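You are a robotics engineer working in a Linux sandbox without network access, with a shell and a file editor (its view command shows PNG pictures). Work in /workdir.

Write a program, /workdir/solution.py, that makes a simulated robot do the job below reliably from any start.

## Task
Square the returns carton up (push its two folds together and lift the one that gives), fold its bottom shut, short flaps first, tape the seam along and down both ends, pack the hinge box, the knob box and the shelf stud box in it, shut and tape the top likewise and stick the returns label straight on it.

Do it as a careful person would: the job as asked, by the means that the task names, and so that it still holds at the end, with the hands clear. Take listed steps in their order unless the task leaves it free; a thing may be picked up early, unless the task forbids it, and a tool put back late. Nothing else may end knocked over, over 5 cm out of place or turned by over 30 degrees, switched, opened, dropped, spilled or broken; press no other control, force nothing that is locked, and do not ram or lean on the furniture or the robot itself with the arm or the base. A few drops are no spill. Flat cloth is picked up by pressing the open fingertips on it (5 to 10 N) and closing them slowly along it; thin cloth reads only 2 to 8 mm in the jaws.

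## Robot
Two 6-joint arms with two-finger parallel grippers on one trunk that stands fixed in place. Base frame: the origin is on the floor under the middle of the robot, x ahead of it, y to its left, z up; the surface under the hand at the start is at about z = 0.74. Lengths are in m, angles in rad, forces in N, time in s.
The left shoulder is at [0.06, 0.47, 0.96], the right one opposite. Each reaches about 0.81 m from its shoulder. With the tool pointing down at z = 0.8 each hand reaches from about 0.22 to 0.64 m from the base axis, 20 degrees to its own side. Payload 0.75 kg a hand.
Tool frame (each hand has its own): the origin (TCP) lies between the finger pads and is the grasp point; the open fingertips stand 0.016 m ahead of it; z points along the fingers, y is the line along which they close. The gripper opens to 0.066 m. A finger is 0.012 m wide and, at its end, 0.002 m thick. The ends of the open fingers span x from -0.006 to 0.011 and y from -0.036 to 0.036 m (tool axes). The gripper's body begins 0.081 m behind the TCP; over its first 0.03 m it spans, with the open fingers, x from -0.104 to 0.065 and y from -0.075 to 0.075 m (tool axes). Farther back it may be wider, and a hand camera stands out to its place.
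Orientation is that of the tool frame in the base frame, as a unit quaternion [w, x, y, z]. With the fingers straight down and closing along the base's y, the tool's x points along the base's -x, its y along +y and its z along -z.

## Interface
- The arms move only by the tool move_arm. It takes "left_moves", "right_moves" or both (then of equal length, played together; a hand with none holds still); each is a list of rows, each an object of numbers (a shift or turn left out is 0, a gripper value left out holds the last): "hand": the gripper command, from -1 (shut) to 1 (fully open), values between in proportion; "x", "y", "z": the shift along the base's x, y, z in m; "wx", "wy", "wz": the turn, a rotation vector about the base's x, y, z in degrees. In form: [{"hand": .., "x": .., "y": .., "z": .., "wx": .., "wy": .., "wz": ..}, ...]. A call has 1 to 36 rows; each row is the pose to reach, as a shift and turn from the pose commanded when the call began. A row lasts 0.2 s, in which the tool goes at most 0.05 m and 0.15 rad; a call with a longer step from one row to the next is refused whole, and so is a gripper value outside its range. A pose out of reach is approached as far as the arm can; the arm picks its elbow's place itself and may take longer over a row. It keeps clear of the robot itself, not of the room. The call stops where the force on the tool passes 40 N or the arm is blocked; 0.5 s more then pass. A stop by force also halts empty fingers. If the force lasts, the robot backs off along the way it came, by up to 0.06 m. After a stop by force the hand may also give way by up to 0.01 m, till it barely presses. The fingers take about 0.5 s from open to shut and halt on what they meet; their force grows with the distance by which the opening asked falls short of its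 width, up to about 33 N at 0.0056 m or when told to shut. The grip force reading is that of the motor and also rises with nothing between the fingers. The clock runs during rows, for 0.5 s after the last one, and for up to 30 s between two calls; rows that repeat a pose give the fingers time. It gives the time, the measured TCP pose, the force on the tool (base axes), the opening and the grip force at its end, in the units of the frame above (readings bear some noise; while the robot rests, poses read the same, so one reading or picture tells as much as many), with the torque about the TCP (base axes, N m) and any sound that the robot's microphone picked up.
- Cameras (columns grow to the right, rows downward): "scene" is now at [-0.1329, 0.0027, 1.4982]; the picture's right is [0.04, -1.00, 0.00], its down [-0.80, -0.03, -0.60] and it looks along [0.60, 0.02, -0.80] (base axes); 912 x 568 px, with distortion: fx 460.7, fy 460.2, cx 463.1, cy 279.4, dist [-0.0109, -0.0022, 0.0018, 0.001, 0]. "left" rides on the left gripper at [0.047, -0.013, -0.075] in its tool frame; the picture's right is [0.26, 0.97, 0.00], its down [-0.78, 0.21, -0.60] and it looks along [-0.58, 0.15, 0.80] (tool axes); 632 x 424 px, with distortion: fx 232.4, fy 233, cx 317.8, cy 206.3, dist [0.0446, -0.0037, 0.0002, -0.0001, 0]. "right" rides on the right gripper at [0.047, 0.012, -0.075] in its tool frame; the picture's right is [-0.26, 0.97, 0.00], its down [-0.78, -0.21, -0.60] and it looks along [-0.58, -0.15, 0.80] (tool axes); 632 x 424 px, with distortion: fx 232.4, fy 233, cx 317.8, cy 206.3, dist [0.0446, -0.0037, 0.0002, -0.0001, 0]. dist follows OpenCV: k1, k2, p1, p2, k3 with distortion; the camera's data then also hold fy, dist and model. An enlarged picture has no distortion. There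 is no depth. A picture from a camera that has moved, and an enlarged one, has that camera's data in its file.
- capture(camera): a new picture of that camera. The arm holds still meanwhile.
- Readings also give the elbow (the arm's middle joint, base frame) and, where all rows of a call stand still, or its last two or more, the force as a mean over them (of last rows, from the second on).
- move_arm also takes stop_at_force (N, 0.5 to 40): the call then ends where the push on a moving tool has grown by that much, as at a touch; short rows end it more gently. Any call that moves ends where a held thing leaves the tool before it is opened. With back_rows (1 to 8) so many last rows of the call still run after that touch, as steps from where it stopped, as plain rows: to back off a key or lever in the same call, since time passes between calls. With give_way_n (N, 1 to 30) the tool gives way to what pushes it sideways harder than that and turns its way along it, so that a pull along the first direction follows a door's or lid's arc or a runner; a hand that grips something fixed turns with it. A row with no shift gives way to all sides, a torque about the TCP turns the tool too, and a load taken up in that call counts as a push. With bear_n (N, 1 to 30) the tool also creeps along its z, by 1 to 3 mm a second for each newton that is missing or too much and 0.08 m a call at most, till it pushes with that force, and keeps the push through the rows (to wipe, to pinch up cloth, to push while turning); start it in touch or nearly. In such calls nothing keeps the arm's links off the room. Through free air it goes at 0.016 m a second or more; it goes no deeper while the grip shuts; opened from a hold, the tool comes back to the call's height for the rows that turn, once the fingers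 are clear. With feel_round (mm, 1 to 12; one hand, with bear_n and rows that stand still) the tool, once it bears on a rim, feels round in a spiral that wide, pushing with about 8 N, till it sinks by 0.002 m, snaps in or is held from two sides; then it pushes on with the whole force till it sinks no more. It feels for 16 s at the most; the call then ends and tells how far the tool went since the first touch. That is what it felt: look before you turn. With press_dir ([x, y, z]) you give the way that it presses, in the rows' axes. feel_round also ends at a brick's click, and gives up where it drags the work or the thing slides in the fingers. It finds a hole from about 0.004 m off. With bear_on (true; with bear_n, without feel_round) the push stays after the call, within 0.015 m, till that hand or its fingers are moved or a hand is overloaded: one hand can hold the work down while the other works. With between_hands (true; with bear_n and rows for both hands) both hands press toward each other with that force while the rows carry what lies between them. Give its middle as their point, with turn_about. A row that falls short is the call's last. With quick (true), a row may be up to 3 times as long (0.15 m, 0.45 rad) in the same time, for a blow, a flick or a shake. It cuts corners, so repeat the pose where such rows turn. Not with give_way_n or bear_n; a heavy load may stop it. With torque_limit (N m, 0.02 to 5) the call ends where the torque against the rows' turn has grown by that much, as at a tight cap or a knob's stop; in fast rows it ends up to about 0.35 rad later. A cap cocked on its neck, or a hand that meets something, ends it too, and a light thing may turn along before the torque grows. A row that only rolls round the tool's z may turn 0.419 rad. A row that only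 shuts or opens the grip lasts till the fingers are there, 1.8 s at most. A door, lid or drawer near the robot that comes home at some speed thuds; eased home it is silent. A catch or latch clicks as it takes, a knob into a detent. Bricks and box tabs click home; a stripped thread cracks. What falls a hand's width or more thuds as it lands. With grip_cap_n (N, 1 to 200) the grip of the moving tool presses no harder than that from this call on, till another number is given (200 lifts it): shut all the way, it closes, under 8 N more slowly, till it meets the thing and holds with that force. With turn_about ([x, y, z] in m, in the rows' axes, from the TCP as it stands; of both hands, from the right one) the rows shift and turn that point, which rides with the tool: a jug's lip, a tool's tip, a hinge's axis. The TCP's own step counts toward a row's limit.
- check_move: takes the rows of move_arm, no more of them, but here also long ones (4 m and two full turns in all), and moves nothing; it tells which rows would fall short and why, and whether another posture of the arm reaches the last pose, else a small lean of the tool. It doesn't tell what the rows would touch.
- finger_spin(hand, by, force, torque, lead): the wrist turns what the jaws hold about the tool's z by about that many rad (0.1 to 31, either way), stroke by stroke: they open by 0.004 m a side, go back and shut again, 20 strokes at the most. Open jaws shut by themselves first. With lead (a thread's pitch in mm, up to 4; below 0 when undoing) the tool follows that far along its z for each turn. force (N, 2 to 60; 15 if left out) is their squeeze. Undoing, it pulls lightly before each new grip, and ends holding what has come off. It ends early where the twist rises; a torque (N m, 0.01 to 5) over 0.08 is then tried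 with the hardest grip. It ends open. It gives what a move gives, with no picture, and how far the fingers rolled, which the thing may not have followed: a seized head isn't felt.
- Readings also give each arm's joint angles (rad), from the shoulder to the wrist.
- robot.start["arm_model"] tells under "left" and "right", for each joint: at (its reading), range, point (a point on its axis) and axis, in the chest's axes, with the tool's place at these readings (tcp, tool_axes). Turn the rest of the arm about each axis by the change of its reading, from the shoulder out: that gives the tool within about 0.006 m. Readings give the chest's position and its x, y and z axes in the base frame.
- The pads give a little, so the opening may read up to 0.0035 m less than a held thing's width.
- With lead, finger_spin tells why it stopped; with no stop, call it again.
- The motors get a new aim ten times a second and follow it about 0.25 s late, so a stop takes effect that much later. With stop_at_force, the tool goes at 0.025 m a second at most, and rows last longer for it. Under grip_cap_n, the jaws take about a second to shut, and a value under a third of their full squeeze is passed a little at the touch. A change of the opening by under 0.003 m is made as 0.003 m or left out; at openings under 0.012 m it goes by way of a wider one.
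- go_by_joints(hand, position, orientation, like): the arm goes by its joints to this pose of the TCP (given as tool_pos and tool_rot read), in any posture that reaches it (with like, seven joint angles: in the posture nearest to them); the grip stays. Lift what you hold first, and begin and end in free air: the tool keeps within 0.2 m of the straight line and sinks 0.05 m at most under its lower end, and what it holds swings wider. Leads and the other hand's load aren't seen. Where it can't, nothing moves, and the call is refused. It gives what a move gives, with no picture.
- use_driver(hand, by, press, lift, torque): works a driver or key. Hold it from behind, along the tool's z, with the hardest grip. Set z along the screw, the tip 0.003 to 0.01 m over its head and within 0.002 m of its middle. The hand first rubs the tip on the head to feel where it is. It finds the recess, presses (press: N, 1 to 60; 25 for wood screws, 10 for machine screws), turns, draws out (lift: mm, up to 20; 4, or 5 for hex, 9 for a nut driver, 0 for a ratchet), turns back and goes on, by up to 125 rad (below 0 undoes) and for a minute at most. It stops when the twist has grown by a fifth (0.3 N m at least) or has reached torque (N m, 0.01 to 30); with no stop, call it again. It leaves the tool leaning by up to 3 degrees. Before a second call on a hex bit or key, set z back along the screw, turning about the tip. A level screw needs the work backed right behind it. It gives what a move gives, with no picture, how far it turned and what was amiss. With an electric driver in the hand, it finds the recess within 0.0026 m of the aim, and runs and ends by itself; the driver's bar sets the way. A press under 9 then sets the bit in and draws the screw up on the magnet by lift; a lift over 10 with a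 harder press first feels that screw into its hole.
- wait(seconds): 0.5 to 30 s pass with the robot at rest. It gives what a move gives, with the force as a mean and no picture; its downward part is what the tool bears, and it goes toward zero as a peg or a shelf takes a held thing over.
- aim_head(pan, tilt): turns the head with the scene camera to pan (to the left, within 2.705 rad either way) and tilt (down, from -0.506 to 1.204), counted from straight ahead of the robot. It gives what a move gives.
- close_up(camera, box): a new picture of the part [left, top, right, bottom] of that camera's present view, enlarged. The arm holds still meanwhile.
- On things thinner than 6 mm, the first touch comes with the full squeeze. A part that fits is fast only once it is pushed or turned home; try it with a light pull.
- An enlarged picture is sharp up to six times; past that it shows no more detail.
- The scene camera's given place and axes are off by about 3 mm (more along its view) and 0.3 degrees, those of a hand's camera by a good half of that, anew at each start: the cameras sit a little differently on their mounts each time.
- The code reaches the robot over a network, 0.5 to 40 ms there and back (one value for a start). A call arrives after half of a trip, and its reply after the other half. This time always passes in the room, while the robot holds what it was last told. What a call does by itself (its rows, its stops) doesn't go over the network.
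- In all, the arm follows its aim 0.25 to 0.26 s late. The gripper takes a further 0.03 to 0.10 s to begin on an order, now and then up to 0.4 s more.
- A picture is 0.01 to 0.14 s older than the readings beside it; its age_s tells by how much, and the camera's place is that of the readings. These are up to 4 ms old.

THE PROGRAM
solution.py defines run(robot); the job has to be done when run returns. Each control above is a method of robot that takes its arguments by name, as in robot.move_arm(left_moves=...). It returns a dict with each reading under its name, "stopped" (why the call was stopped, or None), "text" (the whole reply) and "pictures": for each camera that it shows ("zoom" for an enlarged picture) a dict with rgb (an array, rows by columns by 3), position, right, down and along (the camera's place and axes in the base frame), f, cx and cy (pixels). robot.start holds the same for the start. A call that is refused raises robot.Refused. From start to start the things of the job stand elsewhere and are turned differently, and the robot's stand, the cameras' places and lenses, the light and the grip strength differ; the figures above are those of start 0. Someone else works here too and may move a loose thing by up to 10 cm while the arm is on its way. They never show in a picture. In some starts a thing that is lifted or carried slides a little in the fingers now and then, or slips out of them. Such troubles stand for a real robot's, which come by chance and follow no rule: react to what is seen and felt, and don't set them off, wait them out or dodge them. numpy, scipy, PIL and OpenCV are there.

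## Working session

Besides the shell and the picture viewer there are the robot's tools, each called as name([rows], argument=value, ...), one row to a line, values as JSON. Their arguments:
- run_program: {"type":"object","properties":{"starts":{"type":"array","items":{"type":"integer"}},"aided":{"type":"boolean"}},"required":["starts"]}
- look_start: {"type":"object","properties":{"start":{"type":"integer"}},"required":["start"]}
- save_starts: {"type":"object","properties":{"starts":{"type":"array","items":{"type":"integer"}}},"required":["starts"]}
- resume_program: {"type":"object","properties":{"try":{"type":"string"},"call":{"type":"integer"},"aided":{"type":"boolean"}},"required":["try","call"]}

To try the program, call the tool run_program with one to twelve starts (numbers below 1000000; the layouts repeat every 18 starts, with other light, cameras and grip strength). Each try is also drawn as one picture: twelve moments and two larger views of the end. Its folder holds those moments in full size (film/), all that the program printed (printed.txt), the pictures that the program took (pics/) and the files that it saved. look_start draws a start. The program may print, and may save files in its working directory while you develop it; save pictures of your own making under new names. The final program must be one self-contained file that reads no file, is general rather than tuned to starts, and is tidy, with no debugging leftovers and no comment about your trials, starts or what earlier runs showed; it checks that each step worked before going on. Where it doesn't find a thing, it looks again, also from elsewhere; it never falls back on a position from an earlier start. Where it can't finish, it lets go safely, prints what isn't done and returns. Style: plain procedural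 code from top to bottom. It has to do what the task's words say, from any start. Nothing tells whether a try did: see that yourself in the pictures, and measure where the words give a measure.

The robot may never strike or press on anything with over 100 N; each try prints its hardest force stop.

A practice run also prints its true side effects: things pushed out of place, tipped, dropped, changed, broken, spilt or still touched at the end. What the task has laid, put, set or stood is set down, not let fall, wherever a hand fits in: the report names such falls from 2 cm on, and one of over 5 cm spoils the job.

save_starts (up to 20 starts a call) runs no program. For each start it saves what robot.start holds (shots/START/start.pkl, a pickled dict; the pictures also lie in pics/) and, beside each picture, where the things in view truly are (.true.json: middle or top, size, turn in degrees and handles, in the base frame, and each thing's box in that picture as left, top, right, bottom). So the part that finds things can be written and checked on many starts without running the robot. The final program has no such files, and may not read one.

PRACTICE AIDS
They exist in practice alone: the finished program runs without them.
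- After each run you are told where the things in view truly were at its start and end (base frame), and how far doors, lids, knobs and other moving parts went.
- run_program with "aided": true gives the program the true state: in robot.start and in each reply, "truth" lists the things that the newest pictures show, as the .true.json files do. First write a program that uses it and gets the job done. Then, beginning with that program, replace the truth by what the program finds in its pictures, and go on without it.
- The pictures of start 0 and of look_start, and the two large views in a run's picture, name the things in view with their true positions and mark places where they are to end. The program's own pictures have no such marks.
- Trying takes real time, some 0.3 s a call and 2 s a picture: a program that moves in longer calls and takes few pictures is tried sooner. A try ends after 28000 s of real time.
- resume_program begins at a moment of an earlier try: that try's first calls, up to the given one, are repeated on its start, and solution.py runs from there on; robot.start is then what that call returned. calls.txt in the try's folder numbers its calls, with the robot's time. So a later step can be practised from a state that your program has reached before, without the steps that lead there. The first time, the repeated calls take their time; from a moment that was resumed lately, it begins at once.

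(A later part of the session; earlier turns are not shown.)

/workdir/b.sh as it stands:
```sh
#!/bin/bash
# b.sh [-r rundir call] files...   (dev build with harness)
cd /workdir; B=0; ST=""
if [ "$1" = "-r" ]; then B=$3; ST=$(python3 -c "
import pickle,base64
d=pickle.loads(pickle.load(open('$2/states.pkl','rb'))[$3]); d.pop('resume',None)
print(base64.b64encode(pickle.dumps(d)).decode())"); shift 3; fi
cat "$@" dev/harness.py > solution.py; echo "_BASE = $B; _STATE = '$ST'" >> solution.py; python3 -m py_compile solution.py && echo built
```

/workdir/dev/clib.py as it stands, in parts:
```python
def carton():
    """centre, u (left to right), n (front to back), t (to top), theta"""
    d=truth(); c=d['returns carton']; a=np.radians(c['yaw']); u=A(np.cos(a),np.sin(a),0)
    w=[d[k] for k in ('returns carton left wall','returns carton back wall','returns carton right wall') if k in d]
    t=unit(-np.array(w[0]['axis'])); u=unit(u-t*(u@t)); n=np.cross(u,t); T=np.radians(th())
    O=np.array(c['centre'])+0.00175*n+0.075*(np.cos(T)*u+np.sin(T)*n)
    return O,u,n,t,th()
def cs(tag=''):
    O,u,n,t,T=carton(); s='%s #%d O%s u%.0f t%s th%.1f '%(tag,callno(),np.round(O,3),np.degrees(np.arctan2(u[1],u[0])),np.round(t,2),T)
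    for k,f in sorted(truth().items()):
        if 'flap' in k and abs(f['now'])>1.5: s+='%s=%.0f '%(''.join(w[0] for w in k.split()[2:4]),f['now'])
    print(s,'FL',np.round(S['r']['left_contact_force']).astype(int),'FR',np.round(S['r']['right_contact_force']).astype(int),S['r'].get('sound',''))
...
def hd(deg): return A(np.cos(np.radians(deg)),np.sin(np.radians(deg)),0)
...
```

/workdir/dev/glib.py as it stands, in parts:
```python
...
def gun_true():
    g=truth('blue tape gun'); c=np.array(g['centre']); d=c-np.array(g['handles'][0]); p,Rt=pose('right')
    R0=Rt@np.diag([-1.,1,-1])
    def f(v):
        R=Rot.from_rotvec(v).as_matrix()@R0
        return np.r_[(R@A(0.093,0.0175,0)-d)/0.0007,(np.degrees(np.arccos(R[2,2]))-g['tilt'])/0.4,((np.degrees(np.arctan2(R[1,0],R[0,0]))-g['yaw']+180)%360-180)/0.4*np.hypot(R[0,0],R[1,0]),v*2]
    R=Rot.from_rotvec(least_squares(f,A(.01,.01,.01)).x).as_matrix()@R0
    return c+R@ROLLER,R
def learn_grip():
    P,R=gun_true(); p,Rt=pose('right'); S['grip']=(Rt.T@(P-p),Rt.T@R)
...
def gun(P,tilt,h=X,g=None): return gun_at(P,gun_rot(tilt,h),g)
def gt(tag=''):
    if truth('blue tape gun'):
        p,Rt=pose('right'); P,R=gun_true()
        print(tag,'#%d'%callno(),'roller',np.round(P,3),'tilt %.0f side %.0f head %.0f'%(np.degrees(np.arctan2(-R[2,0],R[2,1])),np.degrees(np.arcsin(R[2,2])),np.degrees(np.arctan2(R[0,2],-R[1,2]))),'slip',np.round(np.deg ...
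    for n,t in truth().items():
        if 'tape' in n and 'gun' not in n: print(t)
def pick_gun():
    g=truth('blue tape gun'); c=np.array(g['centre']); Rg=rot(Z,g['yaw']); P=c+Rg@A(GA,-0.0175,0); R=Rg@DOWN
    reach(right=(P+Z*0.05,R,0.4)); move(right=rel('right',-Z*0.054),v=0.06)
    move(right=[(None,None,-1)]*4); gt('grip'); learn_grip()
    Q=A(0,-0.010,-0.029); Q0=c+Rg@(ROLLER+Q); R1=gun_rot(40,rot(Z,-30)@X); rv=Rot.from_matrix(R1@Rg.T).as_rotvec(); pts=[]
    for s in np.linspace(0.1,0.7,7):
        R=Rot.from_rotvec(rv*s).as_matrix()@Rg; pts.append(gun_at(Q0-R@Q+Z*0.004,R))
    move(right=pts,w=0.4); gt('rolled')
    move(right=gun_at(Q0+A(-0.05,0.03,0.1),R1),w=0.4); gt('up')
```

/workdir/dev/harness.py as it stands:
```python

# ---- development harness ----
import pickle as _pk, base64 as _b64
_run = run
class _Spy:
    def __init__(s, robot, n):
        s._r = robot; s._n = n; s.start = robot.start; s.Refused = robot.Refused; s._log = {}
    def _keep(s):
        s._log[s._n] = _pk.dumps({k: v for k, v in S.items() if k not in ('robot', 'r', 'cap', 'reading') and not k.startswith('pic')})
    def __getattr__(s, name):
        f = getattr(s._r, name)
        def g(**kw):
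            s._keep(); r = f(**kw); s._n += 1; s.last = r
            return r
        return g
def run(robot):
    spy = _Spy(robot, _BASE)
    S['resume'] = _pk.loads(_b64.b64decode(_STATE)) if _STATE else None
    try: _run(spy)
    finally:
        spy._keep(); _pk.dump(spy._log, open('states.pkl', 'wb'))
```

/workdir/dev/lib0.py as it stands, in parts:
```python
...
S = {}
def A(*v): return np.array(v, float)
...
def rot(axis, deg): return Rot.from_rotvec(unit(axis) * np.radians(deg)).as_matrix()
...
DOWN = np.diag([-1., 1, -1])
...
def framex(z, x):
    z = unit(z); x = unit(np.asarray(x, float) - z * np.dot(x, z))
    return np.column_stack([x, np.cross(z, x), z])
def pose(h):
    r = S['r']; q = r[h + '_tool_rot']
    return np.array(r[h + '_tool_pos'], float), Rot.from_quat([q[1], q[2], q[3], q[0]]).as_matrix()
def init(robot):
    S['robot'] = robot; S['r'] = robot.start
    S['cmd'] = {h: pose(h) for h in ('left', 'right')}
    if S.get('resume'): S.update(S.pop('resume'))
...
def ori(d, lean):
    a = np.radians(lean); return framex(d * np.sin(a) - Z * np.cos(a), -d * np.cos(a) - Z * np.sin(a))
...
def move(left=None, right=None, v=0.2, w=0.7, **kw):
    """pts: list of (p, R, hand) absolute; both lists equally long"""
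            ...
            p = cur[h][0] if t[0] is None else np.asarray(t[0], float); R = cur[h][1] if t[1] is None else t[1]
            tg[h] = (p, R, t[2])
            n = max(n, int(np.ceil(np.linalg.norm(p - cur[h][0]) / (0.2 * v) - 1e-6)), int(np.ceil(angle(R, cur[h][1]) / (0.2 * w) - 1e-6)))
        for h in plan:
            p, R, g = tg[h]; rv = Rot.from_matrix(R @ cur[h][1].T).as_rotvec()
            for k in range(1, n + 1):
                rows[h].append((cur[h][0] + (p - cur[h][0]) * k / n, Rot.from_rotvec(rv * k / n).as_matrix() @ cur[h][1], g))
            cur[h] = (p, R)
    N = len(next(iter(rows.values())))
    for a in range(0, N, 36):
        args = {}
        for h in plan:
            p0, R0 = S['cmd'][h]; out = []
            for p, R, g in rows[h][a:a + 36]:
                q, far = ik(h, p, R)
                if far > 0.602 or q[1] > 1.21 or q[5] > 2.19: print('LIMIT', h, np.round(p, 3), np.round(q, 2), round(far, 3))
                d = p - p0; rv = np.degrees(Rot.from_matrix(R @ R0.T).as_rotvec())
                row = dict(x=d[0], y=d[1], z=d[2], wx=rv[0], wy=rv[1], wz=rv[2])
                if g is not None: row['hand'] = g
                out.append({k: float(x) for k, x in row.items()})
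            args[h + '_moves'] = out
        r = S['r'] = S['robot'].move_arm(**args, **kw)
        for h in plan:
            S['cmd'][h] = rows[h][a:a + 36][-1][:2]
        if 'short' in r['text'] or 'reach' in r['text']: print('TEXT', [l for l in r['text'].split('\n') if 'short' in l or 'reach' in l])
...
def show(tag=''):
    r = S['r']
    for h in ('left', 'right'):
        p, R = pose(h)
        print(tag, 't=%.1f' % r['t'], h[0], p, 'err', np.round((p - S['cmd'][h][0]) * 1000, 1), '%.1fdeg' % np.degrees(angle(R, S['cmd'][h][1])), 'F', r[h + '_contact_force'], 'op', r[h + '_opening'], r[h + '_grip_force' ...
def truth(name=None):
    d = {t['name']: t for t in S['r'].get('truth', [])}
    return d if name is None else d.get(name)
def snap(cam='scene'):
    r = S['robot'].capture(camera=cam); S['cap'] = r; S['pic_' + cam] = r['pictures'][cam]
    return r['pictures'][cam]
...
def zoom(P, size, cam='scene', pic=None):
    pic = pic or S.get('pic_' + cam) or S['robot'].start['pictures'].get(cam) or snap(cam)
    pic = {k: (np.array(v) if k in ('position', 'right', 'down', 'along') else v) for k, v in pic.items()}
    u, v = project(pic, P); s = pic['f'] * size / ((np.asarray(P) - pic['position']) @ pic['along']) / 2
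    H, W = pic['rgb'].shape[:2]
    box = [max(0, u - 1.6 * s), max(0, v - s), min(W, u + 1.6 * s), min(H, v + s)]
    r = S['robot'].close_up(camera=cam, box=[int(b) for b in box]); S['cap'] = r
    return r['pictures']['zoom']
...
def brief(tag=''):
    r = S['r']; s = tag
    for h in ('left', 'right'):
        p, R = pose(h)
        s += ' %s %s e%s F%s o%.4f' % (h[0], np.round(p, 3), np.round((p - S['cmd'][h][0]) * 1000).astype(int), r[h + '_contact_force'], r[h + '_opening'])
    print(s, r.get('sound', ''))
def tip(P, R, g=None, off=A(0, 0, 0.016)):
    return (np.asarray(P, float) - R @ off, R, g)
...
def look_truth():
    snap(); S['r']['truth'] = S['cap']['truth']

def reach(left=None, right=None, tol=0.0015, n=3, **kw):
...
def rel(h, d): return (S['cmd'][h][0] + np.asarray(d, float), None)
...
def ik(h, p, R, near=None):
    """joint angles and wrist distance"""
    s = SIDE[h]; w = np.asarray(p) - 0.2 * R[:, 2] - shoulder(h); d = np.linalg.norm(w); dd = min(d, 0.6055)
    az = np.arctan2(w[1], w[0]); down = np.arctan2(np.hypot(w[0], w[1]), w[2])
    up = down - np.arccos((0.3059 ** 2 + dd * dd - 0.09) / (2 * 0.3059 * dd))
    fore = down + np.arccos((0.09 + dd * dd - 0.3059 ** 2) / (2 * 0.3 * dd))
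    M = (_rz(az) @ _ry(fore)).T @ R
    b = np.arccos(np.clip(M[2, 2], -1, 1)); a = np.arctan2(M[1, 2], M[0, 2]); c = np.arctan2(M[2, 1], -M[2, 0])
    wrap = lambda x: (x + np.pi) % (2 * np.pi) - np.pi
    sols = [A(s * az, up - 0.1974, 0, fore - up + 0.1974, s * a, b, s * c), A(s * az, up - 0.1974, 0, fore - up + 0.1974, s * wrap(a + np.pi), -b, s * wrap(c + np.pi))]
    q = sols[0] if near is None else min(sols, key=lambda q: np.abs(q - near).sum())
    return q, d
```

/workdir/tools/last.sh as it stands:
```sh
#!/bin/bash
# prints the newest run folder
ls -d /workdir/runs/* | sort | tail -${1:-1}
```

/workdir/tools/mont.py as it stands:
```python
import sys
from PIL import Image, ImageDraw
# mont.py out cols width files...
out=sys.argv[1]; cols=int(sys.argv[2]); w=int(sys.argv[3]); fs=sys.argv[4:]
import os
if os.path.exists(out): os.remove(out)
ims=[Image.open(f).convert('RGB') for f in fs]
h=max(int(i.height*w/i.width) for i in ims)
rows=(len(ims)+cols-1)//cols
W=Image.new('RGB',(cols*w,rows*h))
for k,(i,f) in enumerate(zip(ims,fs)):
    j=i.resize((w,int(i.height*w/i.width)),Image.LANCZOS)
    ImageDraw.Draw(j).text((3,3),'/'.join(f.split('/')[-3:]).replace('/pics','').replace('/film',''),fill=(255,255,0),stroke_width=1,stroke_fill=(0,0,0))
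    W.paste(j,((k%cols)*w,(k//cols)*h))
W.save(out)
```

resume_program(try="runs/032_start0", call=220, aided=true)

```text
start 0: the program ran to its end; ended at 354 s after 16 calls; force stops 0; side effects: rt carton back bottom is still touched; rt gun is still touched; picture: runs/036_start0/film.png
truly, at the start (base frame, m): returns carton middle [0.375, -0.132, 0.742], turned -90.0 degrees; hinge box middle [0.338, 0.208, 0.759], turned -56.0 degrees; returns carton inside top [0.331, -0.133, 0.818], turned -90.0 degrees; knob box middle [0.325, 0.058, 0.759], turned 24.0 degrees; shelf stud box middle [0.531, 0.038, 0.754], turned 117.0 degrees; returns label middle [0.523, 0.204, 0.815], turned -117.0 degrees; returns carton left wall middle [0.375, -0.097, 0.748], turned to 2.0 degrees (shut 90.0, open 0.0); returns carton left bottom flap middle [0.29, -0.098, 0.748], turned to 0.0 degrees (shut 90.0, open 0.0); returns carton front bottom flap middle [0.287, -0.133, 0.742], turned to 0.0 degrees (shut 90.0, open 0.0); label feeder middle [0.546, 0.193, 0.777], turned -117.0 degrees; returns carton left top flap middle [0.46, -0.097, 0.748], turned to 0.0 degrees (shut 90.0, open 0.0); returns carton front top flap middle [0.464, -0.132, 0.742], turned to 0.0 degrees (shut 90.0, open 0.0); returns carton back wall middle [0.376, -0.282, 0.751], turned to 178.0 degrees (shut 90.0, open 0.0); returns carton back bottom flap middle [0.288, -0.283, 0.751], turned to 0.0 degrees (shut 90.0, open 0.0); returns carton back top flap middle [0.465, -0.282, 0.751], turned to 0.0 degrees (shut 90.0, open 0.0)
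truly, at the end (base frame, m): returns carton middle [0.358, -0.108, 0.866], turned 2.0 degrees; hinge box middle [0.301, 0.423, 0.759], turned 0.0 degrees; returns carton inside top [0.356, -0.031, 0.911], turned 2.0 degrees; knob box middle [0.292, 0.335, 0.759], turned 0.0 degrees; shelf stud box middle [0.531, 0.038, 0.754], turned 117.0 degrees; returns label middle [0.523, 0.204, 0.815], turned -117.0 degrees; returns carton back bottom flap middle [0.361, 0.008, 0.917], turned to 89.9 degrees (shut 90.0, open 0.0); returns carton back wall middle [0.36, 0.046, 0.866], turned to 92.4 degrees (shut 90.0, open 0.0); blue tape gun middle [0.128, -0.25, 1.067], turned 4.0 degrees; returns carton right bottom flap middle [0.433, -0.027, 0.913], turned to 90.0 degrees (shut 90.0, open 0.0); returns carton front bottom flap middle [0.357, -0.07, 0.917], turned to 90.3 degrees (shut 90.0, open 0.0); returns carton left bottom flap middle [0.286, -0.035, 0.913], turned to 90.0 degrees (shut 90.0, open 0.0); returns carton right wall middle [0.471, -0.028, 0.866], turned to 87.6 degrees (shut 90.0, open 0.0); returns carton left wall middle [0.247, -0.034, 0.866], turned to 87.6 degrees (shut 90.0, open 0.0); returns carton back top flap middle [0.36, 0.046, 0.778], turned to 0.2 degrees (shut 90.0, open 0.0); returns carton right top flap middle [0.471, -0.028, 0.782], turned to 0.0 degrees (shut 90.0, open 0.0)
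truly, parts that move: returns carton left wall turns from 90 (shut) to 0 (open) degrees: 2 at the start, 2 to 87.6 on the way, 87.6 at the end; returns carton left bottom flap turns from 90 (shut) to 0 (open) degrees: 0 at the start, 0 to 90.2 on the way, 90 at the end; returns carton front bottom flap turns from 90 (shut) to 0 (open) degrees: 0 at the start, 0 to 90.3 on the way, 90.3 at the end; returns carton left top flap turns from 90 (shut) to 0 (open) degrees: 0 at the start, 0 to 0.4 on the way, 0.4 at the end; returns carton front top flap turns from 90 (shut) to 0 (open) degrees: 0 at the start, 0 to 2.2 on the way, 2.1 at the end; returns carton back wall turns from 90 (shut) to 0 (open) degrees: 178 at the start, 92.4 to 178 on the way, 92.4 at the end; returns carton back bottom flap turns from 90 (shut) to 0 (open) degrees: 0 at the start, 0 to 89.9 on the way, 89.9 at the end; returns carton back top flap turns from 90 (shut) to 0 (open) degrees: 0 at the start, 0 to 0.3 on the way, 0.2 at the end
left #224 O[ 0.358 -0.031  0.866] u2 t[-0. -0. -1.] th87.6 bb=90 fb=90 ft=2 lb=90 rb=90  FL [ 0 -2 11] FR [ 3  2 -1] 
top #225 u 0.045 n -0.000 z 0.931 tilt 38 [2.2, 2.9, -1.7] [ 5.  3. -5.] [ 0.358 -0.031  0.866] 
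top #226 u 0.005 n -0.001 z 0.931 tilt 38 [2.3, 3.0, -2.9] [ 3.  2. -5.] [ 0.358 -0.031  0.866] 
top #227 u -0.048 n 0.001 z 0.930 tilt 40 [1.7, 3.0, -2.4] [ 4.  3. -4.] [ 0.358 -0.031  0.866] 
top #228 u -0.097 n -0.000 z 0.931 tilt 40 [1.5, 2.4, -3.1] [ 4.  3. -4.] [ 0.358 -0.031  0.866] 
top #229 u -0.122 n -0.001 z 0.924 tilt 42 [1.5, 2.9, -5.1] [ 2.  3. -7.] [ 0.358 -0.031  0.866] 
down #230 u -0.128 n -0.001 z 0.929 tilt 38 [1.3, 0.8, -2.2] [ 3.  2. -0.] [ 0.358 -0.031  0.866] 
down #231 u -0.128 n -0.001 z 0.923 tilt 37 [1.3, 0.2, -1.6] [2. 2. 0.] [ 0.358 -0.031  0.866] 
down #232 u -0.125 n 0.001 z 0.914 tilt 37 [-2.6, 0.3, -2.0] [-6.  2. -1.] [ 0.358 -0.031  0.866] 
down #233 u -0.127 n 0.003 z 0.893 tilt 40 [-2.0, -0.2, -1.6] [-6.  2.  1.] [ 0.358 -0.031  0.866] 
down #234 u -0.126 n 0.002 z 0.868 tilt 40 [-1.2, 0.7, -1.0] [-5.  1.  1.] [ 0.358 -0.031  0.866]
```

```bash
cd /workdir; d=$(tools/last.sh); python3 tools/mont.py m.png 1 800 $(ls $d/pics/*.png | tail -1)
```

```text
(no output)
```

View /workdir/m.png

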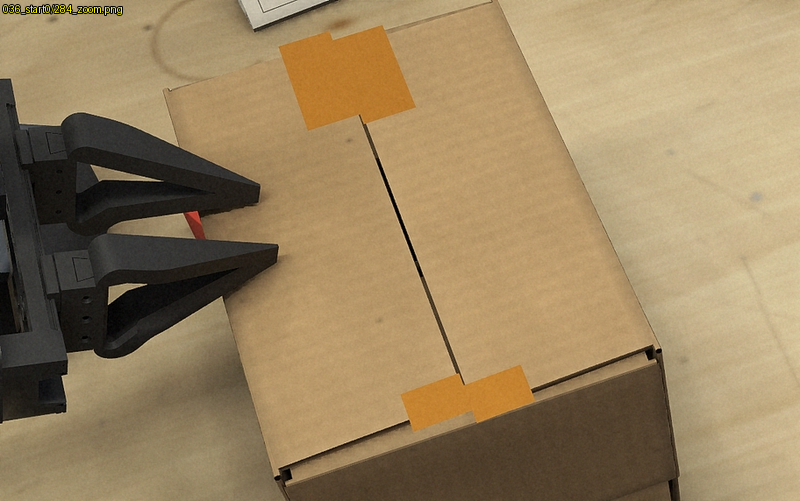

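```bash
cd /workdir
cat > dev/e24.py <<'E'
def rp(tag=''):
    P,R=gun_true(); O,u,n,t,T=carton(); p,Rt=pose('right')
    print(tag,'u %.3f n %.3f z %.3f tilt %.0f'%((P-O)@u,(P-O)@n,P[2],np.degrees(np.arctan2(-R[2,0],R[2,1]))),S['r']['right_contact_force'],np.round((p-S['cmd']['right'][0])*1000),'slip',np.round(np.degrees(Rot.from_matrix(Rt.T@R@DOWN).as_rotvec())),S['r']['right_opening'],np.round(O[:2],3),S['r'].get('sound',''))
def run(robot):
    init(robot); look_truth()
    move(left=rel('left',-Z*0.01))
    O,u,n,t,T=carton(); top=O[2]+0.054; C=A(O[0],O[1],top); near=C-u*0.1145; far=C+u*0.1145; off=-n*0.008
    move(right=[gun(near-u*0.04+off,30,u)])
    for a,b in ((-0.012,0.005),(0.005,0.005),(0.016,0.005),(0.016,0.03),(0.016,0.06)):
        move(right=gun(near+u*a-Z*b+off,30,u),v=0.03); rp('near')
    move(right=[rel('right',-u*0.05),gun(near-u*0.04+Z*0.05+off,45,u),gun(C+u*0.06+Z*0.04+off,60,u)])
    for s,d in ((0.06,0.012),(0.0,0.012),(-0.03,0.012)):
        move(right=gun(C+u*s-Z*d+off,60,u),v=0.05); rp('top')
    move(right=[rel('right',Z*0.06),gun(far+u*0.04+Z*0.04+off,90,u),gun(far+u*0.035-Z*0.055+off,95,u)])
    for a,b in ((0.0,0.055),(-0.012,0.055),(-0.024,0.055),(-0.024,0.03),(-0.024,0.005)):
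        move(right=gun(far+u*a-Z*b+off,95,u),v=0.03); rp('far')
    move(right=[rel('right',u*0.05),rel('right',u*0.03+Z*0.06),gun(A(0.4,-0.28,0.95),50,u)])
    move(left=rel('left',Z*0.07+Y*0.05)); zoom(C-Z*0.03,0.22)
    R=framex(A(0,-0.6,-0.8),X)
    move(left=[(A(0.45,0.12,1.02),R),(A(0.54,0.04,0.9),R,1)]); snap('left')
E
./b.sh -r runs/036_start0 236 dev/lib0.py dev/clib.py dev/glib.py dev/e24.py
```

```text
built
```

resume_program(try="runs/036_start0", call=236, aided=true)

```text
start 0: the program ran to its end; ended at 391 s after 23 calls; force stops 0; side effects: rt gun is still touched; picture: runs/037_start0/film.png
truly, at the start (base frame, m): returns carton middle [0.375, -0.132, 0.742], turned -90.0 degrees; hinge box middle [0.338, 0.208, 0.759], turned -56.0 degrees; returns carton inside top [0.331, -0.133, 0.818], turned -90.0 degrees; knob box middle [0.325, 0.058, 0.759], turned 24.0 degrees; shelf stud box middle [0.531, 0.038, 0.754], turned 117.0 degrees; returns label middle [0.523, 0.204, 0.815], turned -117.0 degrees; returns carton left wall middle [0.375, -0.097, 0.748], turned to 2.0 degrees (shut 90.0, open 0.0); returns carton left bottom flap middle [0.29, -0.098, 0.748], turned to 0.0 degrees (shut 90.0, open 0.0); returns carton front bottom flap middle [0.287, -0.133, 0.742], turned to 0.0 degrees (shut 90.0, open 0.0); label feeder middle [0.546, 0.193, 0.777], turned -117.0 degrees; returns carton left top flap middle [0.46, -0.097, 0.748], turned to 0.0 degrees (shut 90.0, open 0.0); returns carton front top flap middle [0.464, -0.132, 0.742], turned to 0.0 degrees (shut 90.0, open 0.0); returns carton back wall middle [0.376, -0.282, 0.751], turned to 178.0 degrees (shut 90.0, open 0.0); returns carton back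 bottom flap middle [0.288, -0.283, 0.751], turned to 0.0 degrees (shut 90.0, open 0.0); returns carton back top flap middle [0.465, -0.282, 0.751], turned to 0.0 degrees (shut 90.0, open 0.0)
truly, at the end (base frame, m): returns carton middle [0.358, -0.107, 0.866], turned 2.0 degrees; hinge box middle [0.301, 0.423, 0.759], turned 0.0 degrees; returns carton inside top [0.356, -0.03, 0.911], turned 2.0 degrees; knob box middle [0.292, 0.335, 0.759], turned 0.0 degrees; shelf stud box middle [0.531, 0.038, 0.754], turned 117.0 degrees; returns label middle [0.523, 0.204, 0.815], turned -117.0 degrees; blue tape gun middle [0.352, -0.275, 1.083], turned 11.0 degrees; returns carton right wall middle [0.471, -0.027, 0.866], turned to 87.6 degrees (shut 90.0, open 0.0); returns carton right bottom flap middle [0.433, -0.026, 0.913], turned to 90.0 degrees (shut 90.0, open 0.0); returns carton right top flap middle [0.471, -0.027, 0.782], turned to 0.0 degrees (shut 90.0, open 0.0); label feeder middle [0.546, 0.193, 0.777], turned -117.0 degrees; returns carton back wall middle [0.36, 0.047, 0.866], turned to 92.4 degrees (shut 90.0, open 0.0); returns carton back bottom flap middle [0.361, 0.009, 0.917], turned to 90.3 degrees (shut 90.0, open 0.0); returns carton back top flap middle [0.36, 0.046, 0.778], turned to 0.9 degrees (shut 90.0, open 0.0); returns carton front bottom flap middle [0.357, -0.069, 0.917], turned to 90.3 degrees (shut 90.0, open 0.0); returns carton front top flap middle [0.358, -0.106, 0.778], turned to 1.4 degrees (shut 90.0, open 0.0)
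truly, parts that move: returns carton left wall turns from 90 (shut) to 0 (open) degrees: 2 at the start, 2 to 87.6 on the way, 87.6 at the end; returns carton left bottom flap turns from 90 (shut) to 0 (open) degrees: 0 at the start, 0 to 90.2 on the way, 90 at the end; returns carton front bottom flap turns from 90 (shut) to 0 (open) degrees: 0 at the start, 0 to 90.3 on the way, 90.3 at the end; returns carton left top flap turns from 90 (shut) to 0 (open) degrees: 0 at the start, 0 to 0.4 on the way, 0.4 at the end; returns carton front top flap turns from 90 (shut) to 0 (open) degrees: 0 at the start, 0 to 2.2 on the way, 1.4 at the end; returns carton back wall turns from 90 (shut) to 0 (open) degrees: 178 at the start, 92.4 to 178 on the way, 92.4 at the end; returns carton back bottom flap turns from 90 (shut) to 0 (open) degrees: 0 at the start, 0 to 90.3 on the way, 90.3 at the end; returns carton back top flap turns from 90 (shut) to 0 (open) degrees: 0 at the start, 0 to 0.9 on the way, 0.9 at the end
near u -0.139 n -0.003 z 0.912 tilt 34 [-0.9, -2.8, -3.6] [-0. -2. -6.] slip [-2.  3.  4.] 0.0224 [ 0.358 -0.031] 
near u -0.127 n -0.002 z 0.909 tilt 34 [-1.6, -2.8, -3.6] [-5. -1. -7.] slip [-0.  3.  4.] 0.0224 [ 0.358 -0.031] 
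near u -0.126 n 0.001 z 0.902 tilt 37 [-3.5, -3.0, -2.4] [-8. -1. -7.] slip [-2.  3.  7.] 0.0232 [ 0.358 -0.031] 
near u -0.125 n 0.005 z 0.882 tilt 38 [-1.8, 0.2, -1.8] [-6.  2. -0.] slip [-2.  3.  8.] 0.0232 [ 0.358 -0.031] 
near u -0.127 n 0.006 z 0.852 tilt 39 [-0.5, 0.4, -2.5] [-6.  1.  1.] slip [-1.  3.  8.] 0.0232 [ 0.358 -0.031] 
top u 0.062 n -0.008 z 0.930 tilt 59 [-0.4, 0.3, 7.6] [ 0.  2. 14.] slip [ 3. -2.  0.] 0.0218 [ 0.358 -0.031] 
top u 0.025 n -0.013 z 0.930 tilt 53 [3.7, 1.8, 3.4] [7. 1. 4.] slip [ 2. -1. -6.] 0.0232 [ 0.358 -0.031] 
top u -0.006 n -0.012 z 0.930 tilt 53 [2.6, 2.7, 2.5] [5. 2. 4.] slip [ 2. -1. -6.] 0.0232 [ 0.358 -0.031] 
far u 0.124 n -0.020 z 0.838 tilt 95 [9.1, 2.9, -4.8] [ 11.  -6. -28.] slip [ 2. -1. -1.] 0.022 [ 0.358 -0.031] 
far u 0.126 n -0.019 z 0.837 tilt 91 [9.3, 2.4, -4.7] [ 13.  -8. -25.] slip [ 0.  0. -5.] 0.0226 [ 0.358 -0.031] 
far u 0.125 n -0.022 z 0.835 tilt 88 [8.6, 1.3, -5.6] [ 15.  -9. -24.] slip [ 4. -0. -8.] 0.0234 [ 0.358 -0.031] 
far u 0.125 n -0.019 z 0.853 tilt 88 [2.8, 0.1, -6.6] [ 14.  -7. -31.] slip [ 1.  0. -8.] 0.0236 [ 0.358 -0.031] 
far u 0.126 n -0.019 z 0.877 tilt 88 [3.6, -0.4, -6.8] [ 14.  -5. -32.] slip [ 2.  0. -9.] 0.0236 [ 0.358 -0.031]
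```

```bash
cd /workdir; d=$(tools/last.sh); head -3 $d/printed.txt; python3 tools/mont.py m.png 2 700 $(ls $d/pics/*.png | tail -2)
```

```text
near u -0.139 n -0.003 z 0.912 tilt 34 [-0.9, -2.8, -3.6] [-0. -2. -6.] slip [-2.  3.  4.] 0.0224 [ 0.358 -0.031] 
near u -0.127 n -0.002 z 0.909 tilt 34 [-1.6, -2.8, -3.6] [-5. -1. -7.] slip [-0.  3.  4.] 0.0224 [ 0.358 -0.031] 
near u -0.126 n 0.001 z 0.902 tilt 37 [-3.5, -3.0, -2.4] [-8. -1. -7.] slip [-2.  3.  7.] 0.0232 [ 0.358 -0.031] 
```

View /workdir/m.png

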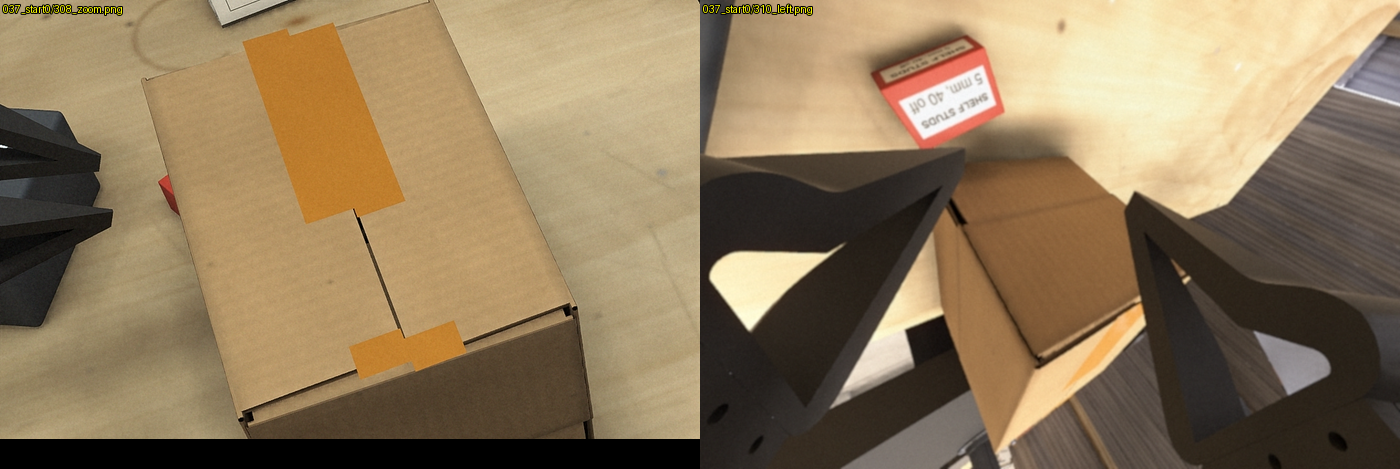

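```bash
cd /workdir
sed -i '/^def run/,$d' dev/e24.py; cat dev/e24.py >> dev/glib.py; cat > dev/e25.py <<'E'
def run(robot):
    init(robot); look_truth()
    move(left=rel('left',-Z*0.01))
    O,u,n,t,T=carton(); top=O[2]+0.054; C=A(O[0],O[1],top); near=C-u*0.1145; far=C+u*0.1145; off=-n*0.008
    move(right=[gun(near-u*0.04+off+Z*0.03,30,u),gun(near-u*0.04+off,5,u)]); rp('pre'); show()
    for a,b in ((-0.012,-0.005),(0.005,-0.005),(0.02,-0.005),(0.02,0.02),(0.02,0.045)):
        move(right=gun(near+u*a-Z*b+off,5+b*100,u),v=0.03); rp('near')
    move(right=[rel('right',-u*0.05),rel('right',-u*0.05+Z*0.08),gun(A(0.36,-0.28,0.95),40,u)])
    zoom(C-Z*0.05-u*0.05,0.22)
E
./b.sh -r runs/036_start0 236 dev/lib0.py dev/clib.py dev/glib.py dev/e25.py
```

```text
built
```

resume_program(try="runs/036_start0", call=236, aided=true)

```text
start 0: the program ran to its end; ended at 366 s after 10 calls; force stops 0; side effects: rt carton back bottom is still touched; rt gun is still touched; picture: runs/038_start0/film.png
truly, at the start (base frame, m): returns carton middle [0.375, -0.132, 0.742], turned -90.0 degrees; hinge box middle [0.338, 0.208, 0.759], turned -56.0 degrees; returns carton inside top [0.331, -0.133, 0.818], turned -90.0 degrees; knob box middle [0.325, 0.058, 0.759], turned 24.0 degrees; shelf stud box middle [0.531, 0.038, 0.754], turned 117.0 degrees; returns label middle [0.523, 0.204, 0.815], turned -117.0 degrees; returns carton left wall middle [0.375, -0.097, 0.748], turned to 2.0 degrees (shut 90.0, open 0.0); returns carton left bottom flap middle [0.29, -0.098, 0.748], turned to 0.0 degrees (shut 90.0, open 0.0); returns carton front bottom flap middle [0.287, -0.133, 0.742], turned to 0.0 degrees (shut 90.0, open 0.0); label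 feeder middle [0.546, 0.193, 0.777], turned -117.0 degrees; returns carton left top flap middle [0.46, -0.097, 0.748], turned to 0.0 degrees (shut 90.0, open 0.0); returns carton front top flap middle [0.464, -0.132, 0.742], turned to 0.0 degrees (shut 90.0, open 0.0); returns carton back wall middle [0.376, -0.282, 0.751], turned to 178.0 degrees (shut 90.0, open 0.0); returns carton back bottom flap middle [0.288, -0.283, 0.751], turned to 0.0 degrees (shut 90.0, open 0.0); returns carton back top flap middle [0.465, -0.282, 0.751], turned to 0.0 degrees (shut 90.0, open 0.0)
truly, at the end (base frame, m): returns carton middle [0.358, -0.108, 0.866], turned 2.0 degrees; hinge box middle [0.301, 0.423, 0.759], turned 0.0 degrees; returns carton inside top [0.356, -0.031, 0.911], turned 2.0 degrees; knob box middle [0.292, 0.335, 0.759], turned 0.0 degrees; shelf stud box middle [0.531, 0.038, 0.754], turned 117.0 degrees; returns label middle [0.523, 0.204, 0.815], turned -117.0 degrees; returns carton back bottom flap middle [0.361, 0.008, 0.917], turned to 89.9 degrees (shut 90.0, open 0.0); returns carton back wall middle [0.36, 0.046, 0.866], turned to 92.4 degrees (shut 90.0, open 0.0); blue tape gun middle [0.311, -0.283, 1.156], turned 4.0 degrees; returns carton right bottom flap middle [0.433, -0.027, 0.913], turned to 89.9 degrees (shut 90.0, open 0.0); returns carton front bottom flap middle [0.357, -0.07, 0.917], turned to 90.2 degrees (shut 90.0, open 0.0); returns carton left bottom flap middle [0.286, -0.035, 0.913], turned to 89.9 degrees (shut 90.0, open 0.0); returns carton right wall middle [0.471, -0.028, 0.866], turned to 87.6 degrees (shut 90.0, open 0.0); returns carton left wall middle [0.247, -0.034, 0.866], turned to 87.6 degrees (shut 90.0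, open 0.0); returns carton back top flap middle [0.36, 0.046, 0.778], turned to 0.3 degrees (shut 90.0, open 0.0); returns carton right top flap middle [0.471, -0.028, 0.782], turned to 0.0 degrees (shut 90.0, open 0.0)
truly, parts that move: returns carton left wall turns from 90 (shut) to 0 (open) degrees: 2 at the start, 2 to 87.6 on the way, 87.6 at the end; returns carton left bottom flap turns from 90 (shut) to 0 (open) degrees: 0 at the start, 0 to 90 on the way, 89.9 at the end; returns carton front bottom flap turns from 90 (shut) to 0 (open) degrees: 0 at the start, 0 to 90.3 on the way, 90.2 at the end; returns carton left top flap turns from 90 (shut) to 0 (open) degrees: 0 at the start, 0 to 0 on the way, 0 at the end; returns carton front top flap turns from 90 (shut) to 0 (open) degrees: 0 at the start, 0 to 0 on the way, 0 at the end; returns carton back wall turns from 90 (shut) to 0 (open) degrees: 178 at the start, 92.4 to 178 on the way, 92.4 at the end; returns carton back bottom flap turns from 90 (shut) to 0 (open) degrees: 0 at the start, 0 to 89.9 on the way, 89.9 at the end; returns carton back top flap turns from 90 (shut) to 0 (open) degrees: 0 at the start, 0 to 0.3 on the way, 0.3 at the end
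TEXT ['right hand out of reach, approached as far as the arm can: row 7 (row 7: joint 4 at its end (1 is at the shoulder); short by 0.02 m and 0.07 rad)']
pre u -0.160 n -0.006 z 0.942 tilt 32 [1.0, -3.2, -3.8] [41. -1. 86.] slip [-1.  3.  4.] 0.0224 [ 0.358 -0.031] 
 t=357.0 l [0.3654 0.0339 0.9286] err [ 4.7 -6.4 30. ] 4.3deg F [-1.1, 0.1, 17.2] op 0.0332 0.3 q [0.7, 0.415, 0.0, 1.948, 1.88, 0.803, -2.372]
 t=357.0 r [ 0.063  -0.0573  1.0601] err [40.7 -1.4 86.3] 24.3deg F [1.0, -3.2, -3.8] op 0.0224 21.2 q [1.538, -0.202, 0.0, 2.543, 3.067, 0.784, -1.025]
near u -0.132 n -0.005 z 0.949 tilt 31 [-0.6, -2.4, -4.9] [38. -0. 87.] slip [-1.  3.  4.] 0.0224 [ 0.358 -0.031] 
near u -0.117 n -0.004 z 0.948 tilt 31 [-1.0, -2.7, -2.4] [37. -1. 86.] slip [-1.  3.  4.] 0.0224 [ 0.358 -0.031] 
near u -0.103 n -0.005 z 0.948 tilt 31 [-2.1, -2.8, -4.1] [37. -1. 87.] slip [-1.  3.  4.] 0.0224 [ 0.358 -0.031] 
near u -0.106 n 0.001 z 0.932 tilt 34 [-0.8, 0.8, -2.2] [37.  1. 95.] slip [-1.  3.  4.] 0.0224 [ 0.358 -0.031] 
near u -0.100 n 0.002 z 0.930 tilt 31 [-0.7, 0.7, 2.6] [ 35.   3. 103.] slip [0. 2. 0.] 0.0218 [ 0.358 -0.031]
```

```bash
cd /workdir; d=$(tools/last.sh); python3 tools/mont.py m.png 1 700 $(ls $d/pics/*.png | tail -1)
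```

```text
(no output)
```

View /workdir/m.png

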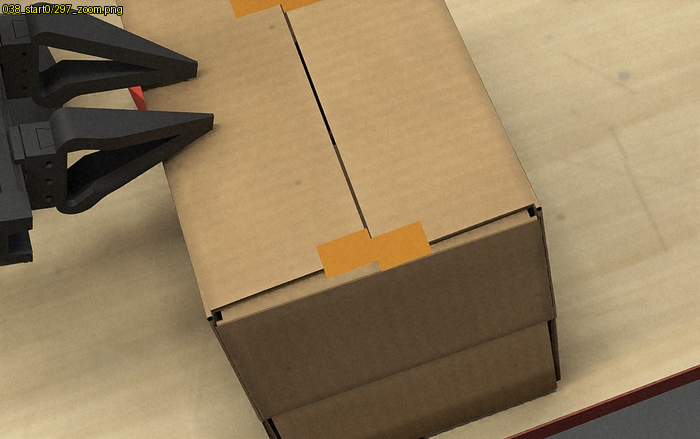

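```bash
cd /workdir
python3 - <<'E'
s=open('dev/lib0.py').read()
s=s.replace("""                q, far = ik(h, p, R)
                if far > 0.602 or q[1] > 1.21 or q[5] > 2.19: print('LIMIT', h, np.round(p, 3), np.round(q, 2), round(far, 3))
""","")
s=s.replace("""    N = len(next(iter(rows.values())))
""","""    N = len(next(iter(rows.values())))
    for h in plan:
        m, i, q = margin(h, rows[h], np.array(S['r'][h + '_joint angles']))
        if m < 0: raise RuntimeError('LIMIT %s row %d/%d p %s q %s m %.3f' % (h, i, N, np.round(rows[h][i][0], 3), np.round(q, 2), m))
""")
s=s.replace("""    q = sols[0] if near is None else min(sols, key=lambda q: np.abs(q - near).sum())
""","""    if near is not None:
        for q in sols: q[[4, 6]] = near[[4, 6]] + wrap(q[[4, 6]] - near[[4, 6]])
    q = sols[0] if near is None else min(sols, key=lambda q: np.abs(q - near).sum())
""")
s+='''QLO = A(-3.05, -1.815, -1, 0.035, -3.054, -1.83, -3.054); QHI = A(3.05, 1.222, 1, 3.107, 3.054, 2.2, 3.054)
def margin(h, poses, q):
    worst = (9, 0, q)
    for i, t in enumerate(poses):
        q, d = ik(h, t[0], t[1], q)
        m = min(np.min(q - QLO), np.min(QHI - q), (0.604 - d) * 10)
        if m < worst[0]: worst = (m, i, q)
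    return worst
'''
open('dev/lib0.py','w').write(s)
g=open('dev/glib.py').read()
g=g.replace("R0=Rt@np.diag([-1.,1,-1])","R0=Rt@S.get('G0',DOWN)").replace("Rt.T@R@DOWN","Rt.T@R@S.get('G0',DOWN).T")
a=g.index("def pick_gun"); b=g.index("    Q=A(0,-0.010")
g=g[:a]+'''def pick_gun(lean=30,ga=-0.036,z=0.746):
    g=truth('blue tape gun'); c=np.array(g['centre']); Rg=rot(Z,g['yaw']); P=c+Rg@A(ga,-0.0175,0); P[2]=z; R=Rg@ori(X,lean); S['G0']=R.T@Rg
    reach(right=tip(P+Z*0.06,R,0.4,A(0.002,0,0.016))); move(right=rel('right',-Z*0.06),v=0.06); brief('at')
    move(right=[(None,None,-1)]*4,grip_cap_n=200); gt('grip'); learn_grip(); print(S['r']['right_grip_force'])
'''+g[b:]
open('dev/glib.py','w').write(g)
E
cat > dev/e26.py <<'E'
LEAN=35
def run(robot):
    init(robot)
    S['r']=robot.aim_head(pan=-0.4,tilt=0.9)
    move(right=(A(0.22,-0.55,0.98),DOWN,1)); look_truth()
    pick_gun(LEAN); snap('right')
    move(left=rel('left',-Z*0.016))
    O,u,n,t,T=carton(); top=O[2]+0.054; C=A(O[0],O[1],top); far=C+u*0.1145
    move(right=gun(far+A(0.0,-0.16,0.0),60,hd(-15)))
    move(right=gun(far+A(0.03,0,-0.045),92,u)); look_truth(); learn_grip(); rp('pre')
    for a in (0.01,-0.002,-0.014,-0.026,-0.038):
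        move(right=gun(far+u*a-Z*0.045,92-a*200,u),v=0.03); rp('far')
    move(right=gun(far+u*a-Z*0.005,92-a*200,u),v=0.03); rp('up'); snap('right')
    move(right=[rel('right',u*0.06),gun(A(0.5,-0.2,0.93),80,u)]); rp('free')
    move(left=rel('left',Z*0.07+Y*0.05))
    R=framex(A(0,-0.6,-0.8),X)
    move(left=[(A(0.45,0.12,1.02),R),(A(0.545,0.05,0.9),R,1)]); snap('left')
E
./b.sh -r runs/029_start0 175 dev/lib0.py dev/clib.py dev/glib.py dev/e26.py
```

```text
built
```

resume_program(try="runs/029_start0", call=175, aided=true)

```text
start 0: the program crashed; ended at 313 s after 14 calls; force stops 0; side effects: rt carton back bottom is still touched; rt carton front bottom is still touched; rt gun is still touched; picture: runs/039_start0/film.png
truly, at the start (base frame, m): returns carton middle [0.375, -0.132, 0.742], turned -90.0 degrees; hinge box middle [0.338, 0.208, 0.759], turned -56.0 degrees; returns carton inside top [0.331, -0.133, 0.818], turned -90.0 degrees; knob box middle [0.325, 0.058, 0.759], turned 24.0 degrees; shelf stud box middle [0.531, 0.038, 0.754], turned 117.0 degrees; returns label middle [0.523, 0.204, 0.815], turned -117.0 degrees; returns carton left wall middle [0.375, -0.097, 0.748], turned to 2.0 degrees (shut 90.0, open 0.0); returns carton left bottom flap middle [0.29, -0.098, 0.748], turned to 0.0 degrees (shut 90.0, open 0.0); returns carton front bottom flap middle [0.287, -0.133, 0.742], turned to 0.0 degrees (shut 90.0, open 0.0); label feeder middle [0.546, 0.193, 0.777], turned -117.0 degrees; returns carton left top flap middle [0.46, -0.097, 0.748], turned to 0.0 degrees (shut 90.0, open 0.0); returns carton front top flap middle [0.464, -0.132, 0.742], turned to 0.0 degrees (shut 90.0, open 0.0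); returns carton back wall middle [0.376, -0.282, 0.751], turned to 178.0 degrees (shut 90.0, open 0.0); returns carton back bottom flap middle [0.288, -0.283, 0.751], turned to 0.0 degrees (shut 90.0, open 0.0); returns carton back top flap middle [0.465, -0.282, 0.751], turned to 0.0 degrees (shut 90.0, open 0.0)
truly, at the end (base frame, m): returns carton middle [0.377, -0.107, 0.866], turned 2.0 degrees; hinge box middle [0.301, 0.423, 0.759], turned 0.0 degrees; returns carton inside top [0.375, -0.031, 0.911], turned 2.0 degrees; knob box middle [0.292, 0.335, 0.759], turned 0.0 degrees; returns label middle [0.523, 0.204, 0.815], turned -117.0 degrees; returns carton left bottom flap middle [0.304, -0.034, 0.913], turned to 90.0 degrees (shut 90.0, open 0.0); returns carton back bottom flap middle [0.38, 0.008, 0.918], turned to 89.2 degrees (shut 90.0, open 0.0); returns carton front bottom flap middle [0.376, -0.069, 0.917], turned to 90.3 degrees (shut 90.0, open 0.0); blue tape gun middle [0.448, -0.173, 1.06], turned -31.0 degrees; returns carton left wall middle [0.266, -0.033, 0.866], turned to 87.6 degrees (shut 90.0, open 0.0); returns carton back wall middle [0.379, 0.047, 0.866], turned to 92.4 degrees (shut 90.0, open 0.0); returns carton right bottom flap middle [0.452, -0.027, 0.913], turned to 90.0 degrees (shut 90.0, open 0.0); returns carton left top flap middle [0.267, -0.033, 0.781], turned to 0.4 degrees (shut 90.0, open 0.0); returns carton back top flap middle [0.379, 0.048, 0.778], turned to -2.4 degrees (shut 90.0, open 0.0); label feeder middle [0.546, 0.193, 0.777], turned -117.0 degrees
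truly, parts that move: returns carton left wall turns from 90 (shut) to 0 (open) degrees: 2 at the start, 2 to 87.6 on the way, 87.6 at the end; returns carton left bottom flap turns from 90 (shut) to 0 (open) degrees: 0 at the start, 0 to 90 on the way, 90 at the end; returns carton front bottom flap turns from 90 (shut) to 0 (open) degrees: 0 at the start, 0 to 90.3 on the way, 90.3 at the end; returns carton left top flap turns from 90 (shut) to 0 (open) degrees: 0 at the start, 0 to 0.4 on the way, 0.4 at the end; returns carton front top flap turns from 90 (shut) to 0 (open) degrees: 0 at the start, 0 to 6.4 on the way, 6.4 at the end; returns carton back wall turns from 90 (shut) to 0 (open) degrees: 178 at the start, 92.4 to 178 on the way, 92.4 at the end; returns carton back bottom flap turns from 90 (shut) to 0 (open) degrees: 0 at the start, 0 to 89.2 on the way, 89.2 at the end; returns carton back top flap turns from 90 (shut) to 0 (open) degrees: 0 at the start, -2.4 to 0.3 on the way, -2.4 at the end
at l [ 0.339 -0.022  0.931] e[ 7  1 10] F[1.4, 0.6, 5.7] o0.0330 r [ 0.457 -0.568  0.762] e[-4  4  6] F[-0.2, 0.7, 2.3] o0.0478 
grip #184 roller [ 0.648 -0.56   0.769] tilt -146 side 90 head -135 slip [-1.  0. -1.] F [-0.8, 1.1, -0.2] 0.0218 
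33.2
rolled #185 roller [ 0.625 -0.59   0.757] tilt 27 side 28 head -15 slip [ 1. -3. -1.] F [-1.1, 1.3, -2.1] 0.0218 
up #186 roller [ 0.574 -0.538  0.828] tilt 44 side 5 head -31 slip [ 1. -3. -1.] F [3.1, -2.4, -5.6] 0.0218 
Traceback (most recent call last):
  File "solution.py", line 296, in run
    try: _run(spy)
         ~~~~^^^^^
  File "solution.py", line 270, in run
    move(right=gun(far+A(0.03,0,-0.045),92,u)); look_truth(); learn_grip(); rp('pre')
    ~~~~^^^^^^^^^^^^^^^^^^^^^^^^^^^^^^^^^^^^^^
  File "solution.py", line 51, in move
    if m < 0: raise RuntimeError('LIMIT %s row %d/%d p %s q %s m %.3f' % (h, i, N, np.round(rows[h][i][0], 3), np.round(q, 2), m))
              ^^^^^^^^^^^^^^^^^^^^^^^^^^^^^^^^^^^^^^^^^^^^^^^^^^^^^^^^^^^^^^^^^^^^^^^^^^^^^^^^^^^^^^^^^^^^^^^^^^^^^^^^^^^^^^^^^^^^
RuntimeError: LIMIT right row 4/5 p [ 0.555 -0.018  1.063] q [0.52 0.98 0.   0.27 0.85 1.42 2.16] m -0.185
```

```bash
cd /workdir; cat > dev/e26.py <<'E'
def run(robot):
    init(robot); look_truth()
    move(right=rel('right',A(0.03,-0.14,0.03)))
    move(left=rel('left',Z*0.012)); move(left=rel('left',A(0,-0.09,0)),v=0.04); cs(); move(left=rel('left',A(0,0.006,-0.016))); cs()
    O,u,n,t,T=carton(); top=O[2]+0.054; C=A(O[0],O[1],top); far=C+u*0.1145
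    move(right=[gun(far+A(0.035,-0.1,-0.045),88,u),gun(far+A(0.03,0,-0.045),90,u)]); look_truth(); learn_grip(); rp('pre')
    for a in (0.01,-0.002,-0.014,-0.026,-0.038):
        move(right=gun(far+u*a-Z*0.045,90-a*200,u),v=0.03); rp('far')
    move(right=gun(far+u*a-Z*0.005,90-a*200,u),v=0.03); rp('up'); snap('right')
    move(right=[gun(far+u*0.03-Z*0.01,90,u),gun(A(0.5,-0.3,0.93),80,u)]); rp('free')
    move(left=rel('left',Z*0.07+Y*0.05))
    R=framex(A(0,-0.8,-0.6),X)
    move(left=[(A(0.45,0.08,1.02),R),(A(0.545,-0.03,0.9),R,1)]); snap('left')
E
./b.sh -r runs/039_start0 189 dev/lib0.py dev/clib.py dev/glib.py dev/e26.py
```

```text
built
```

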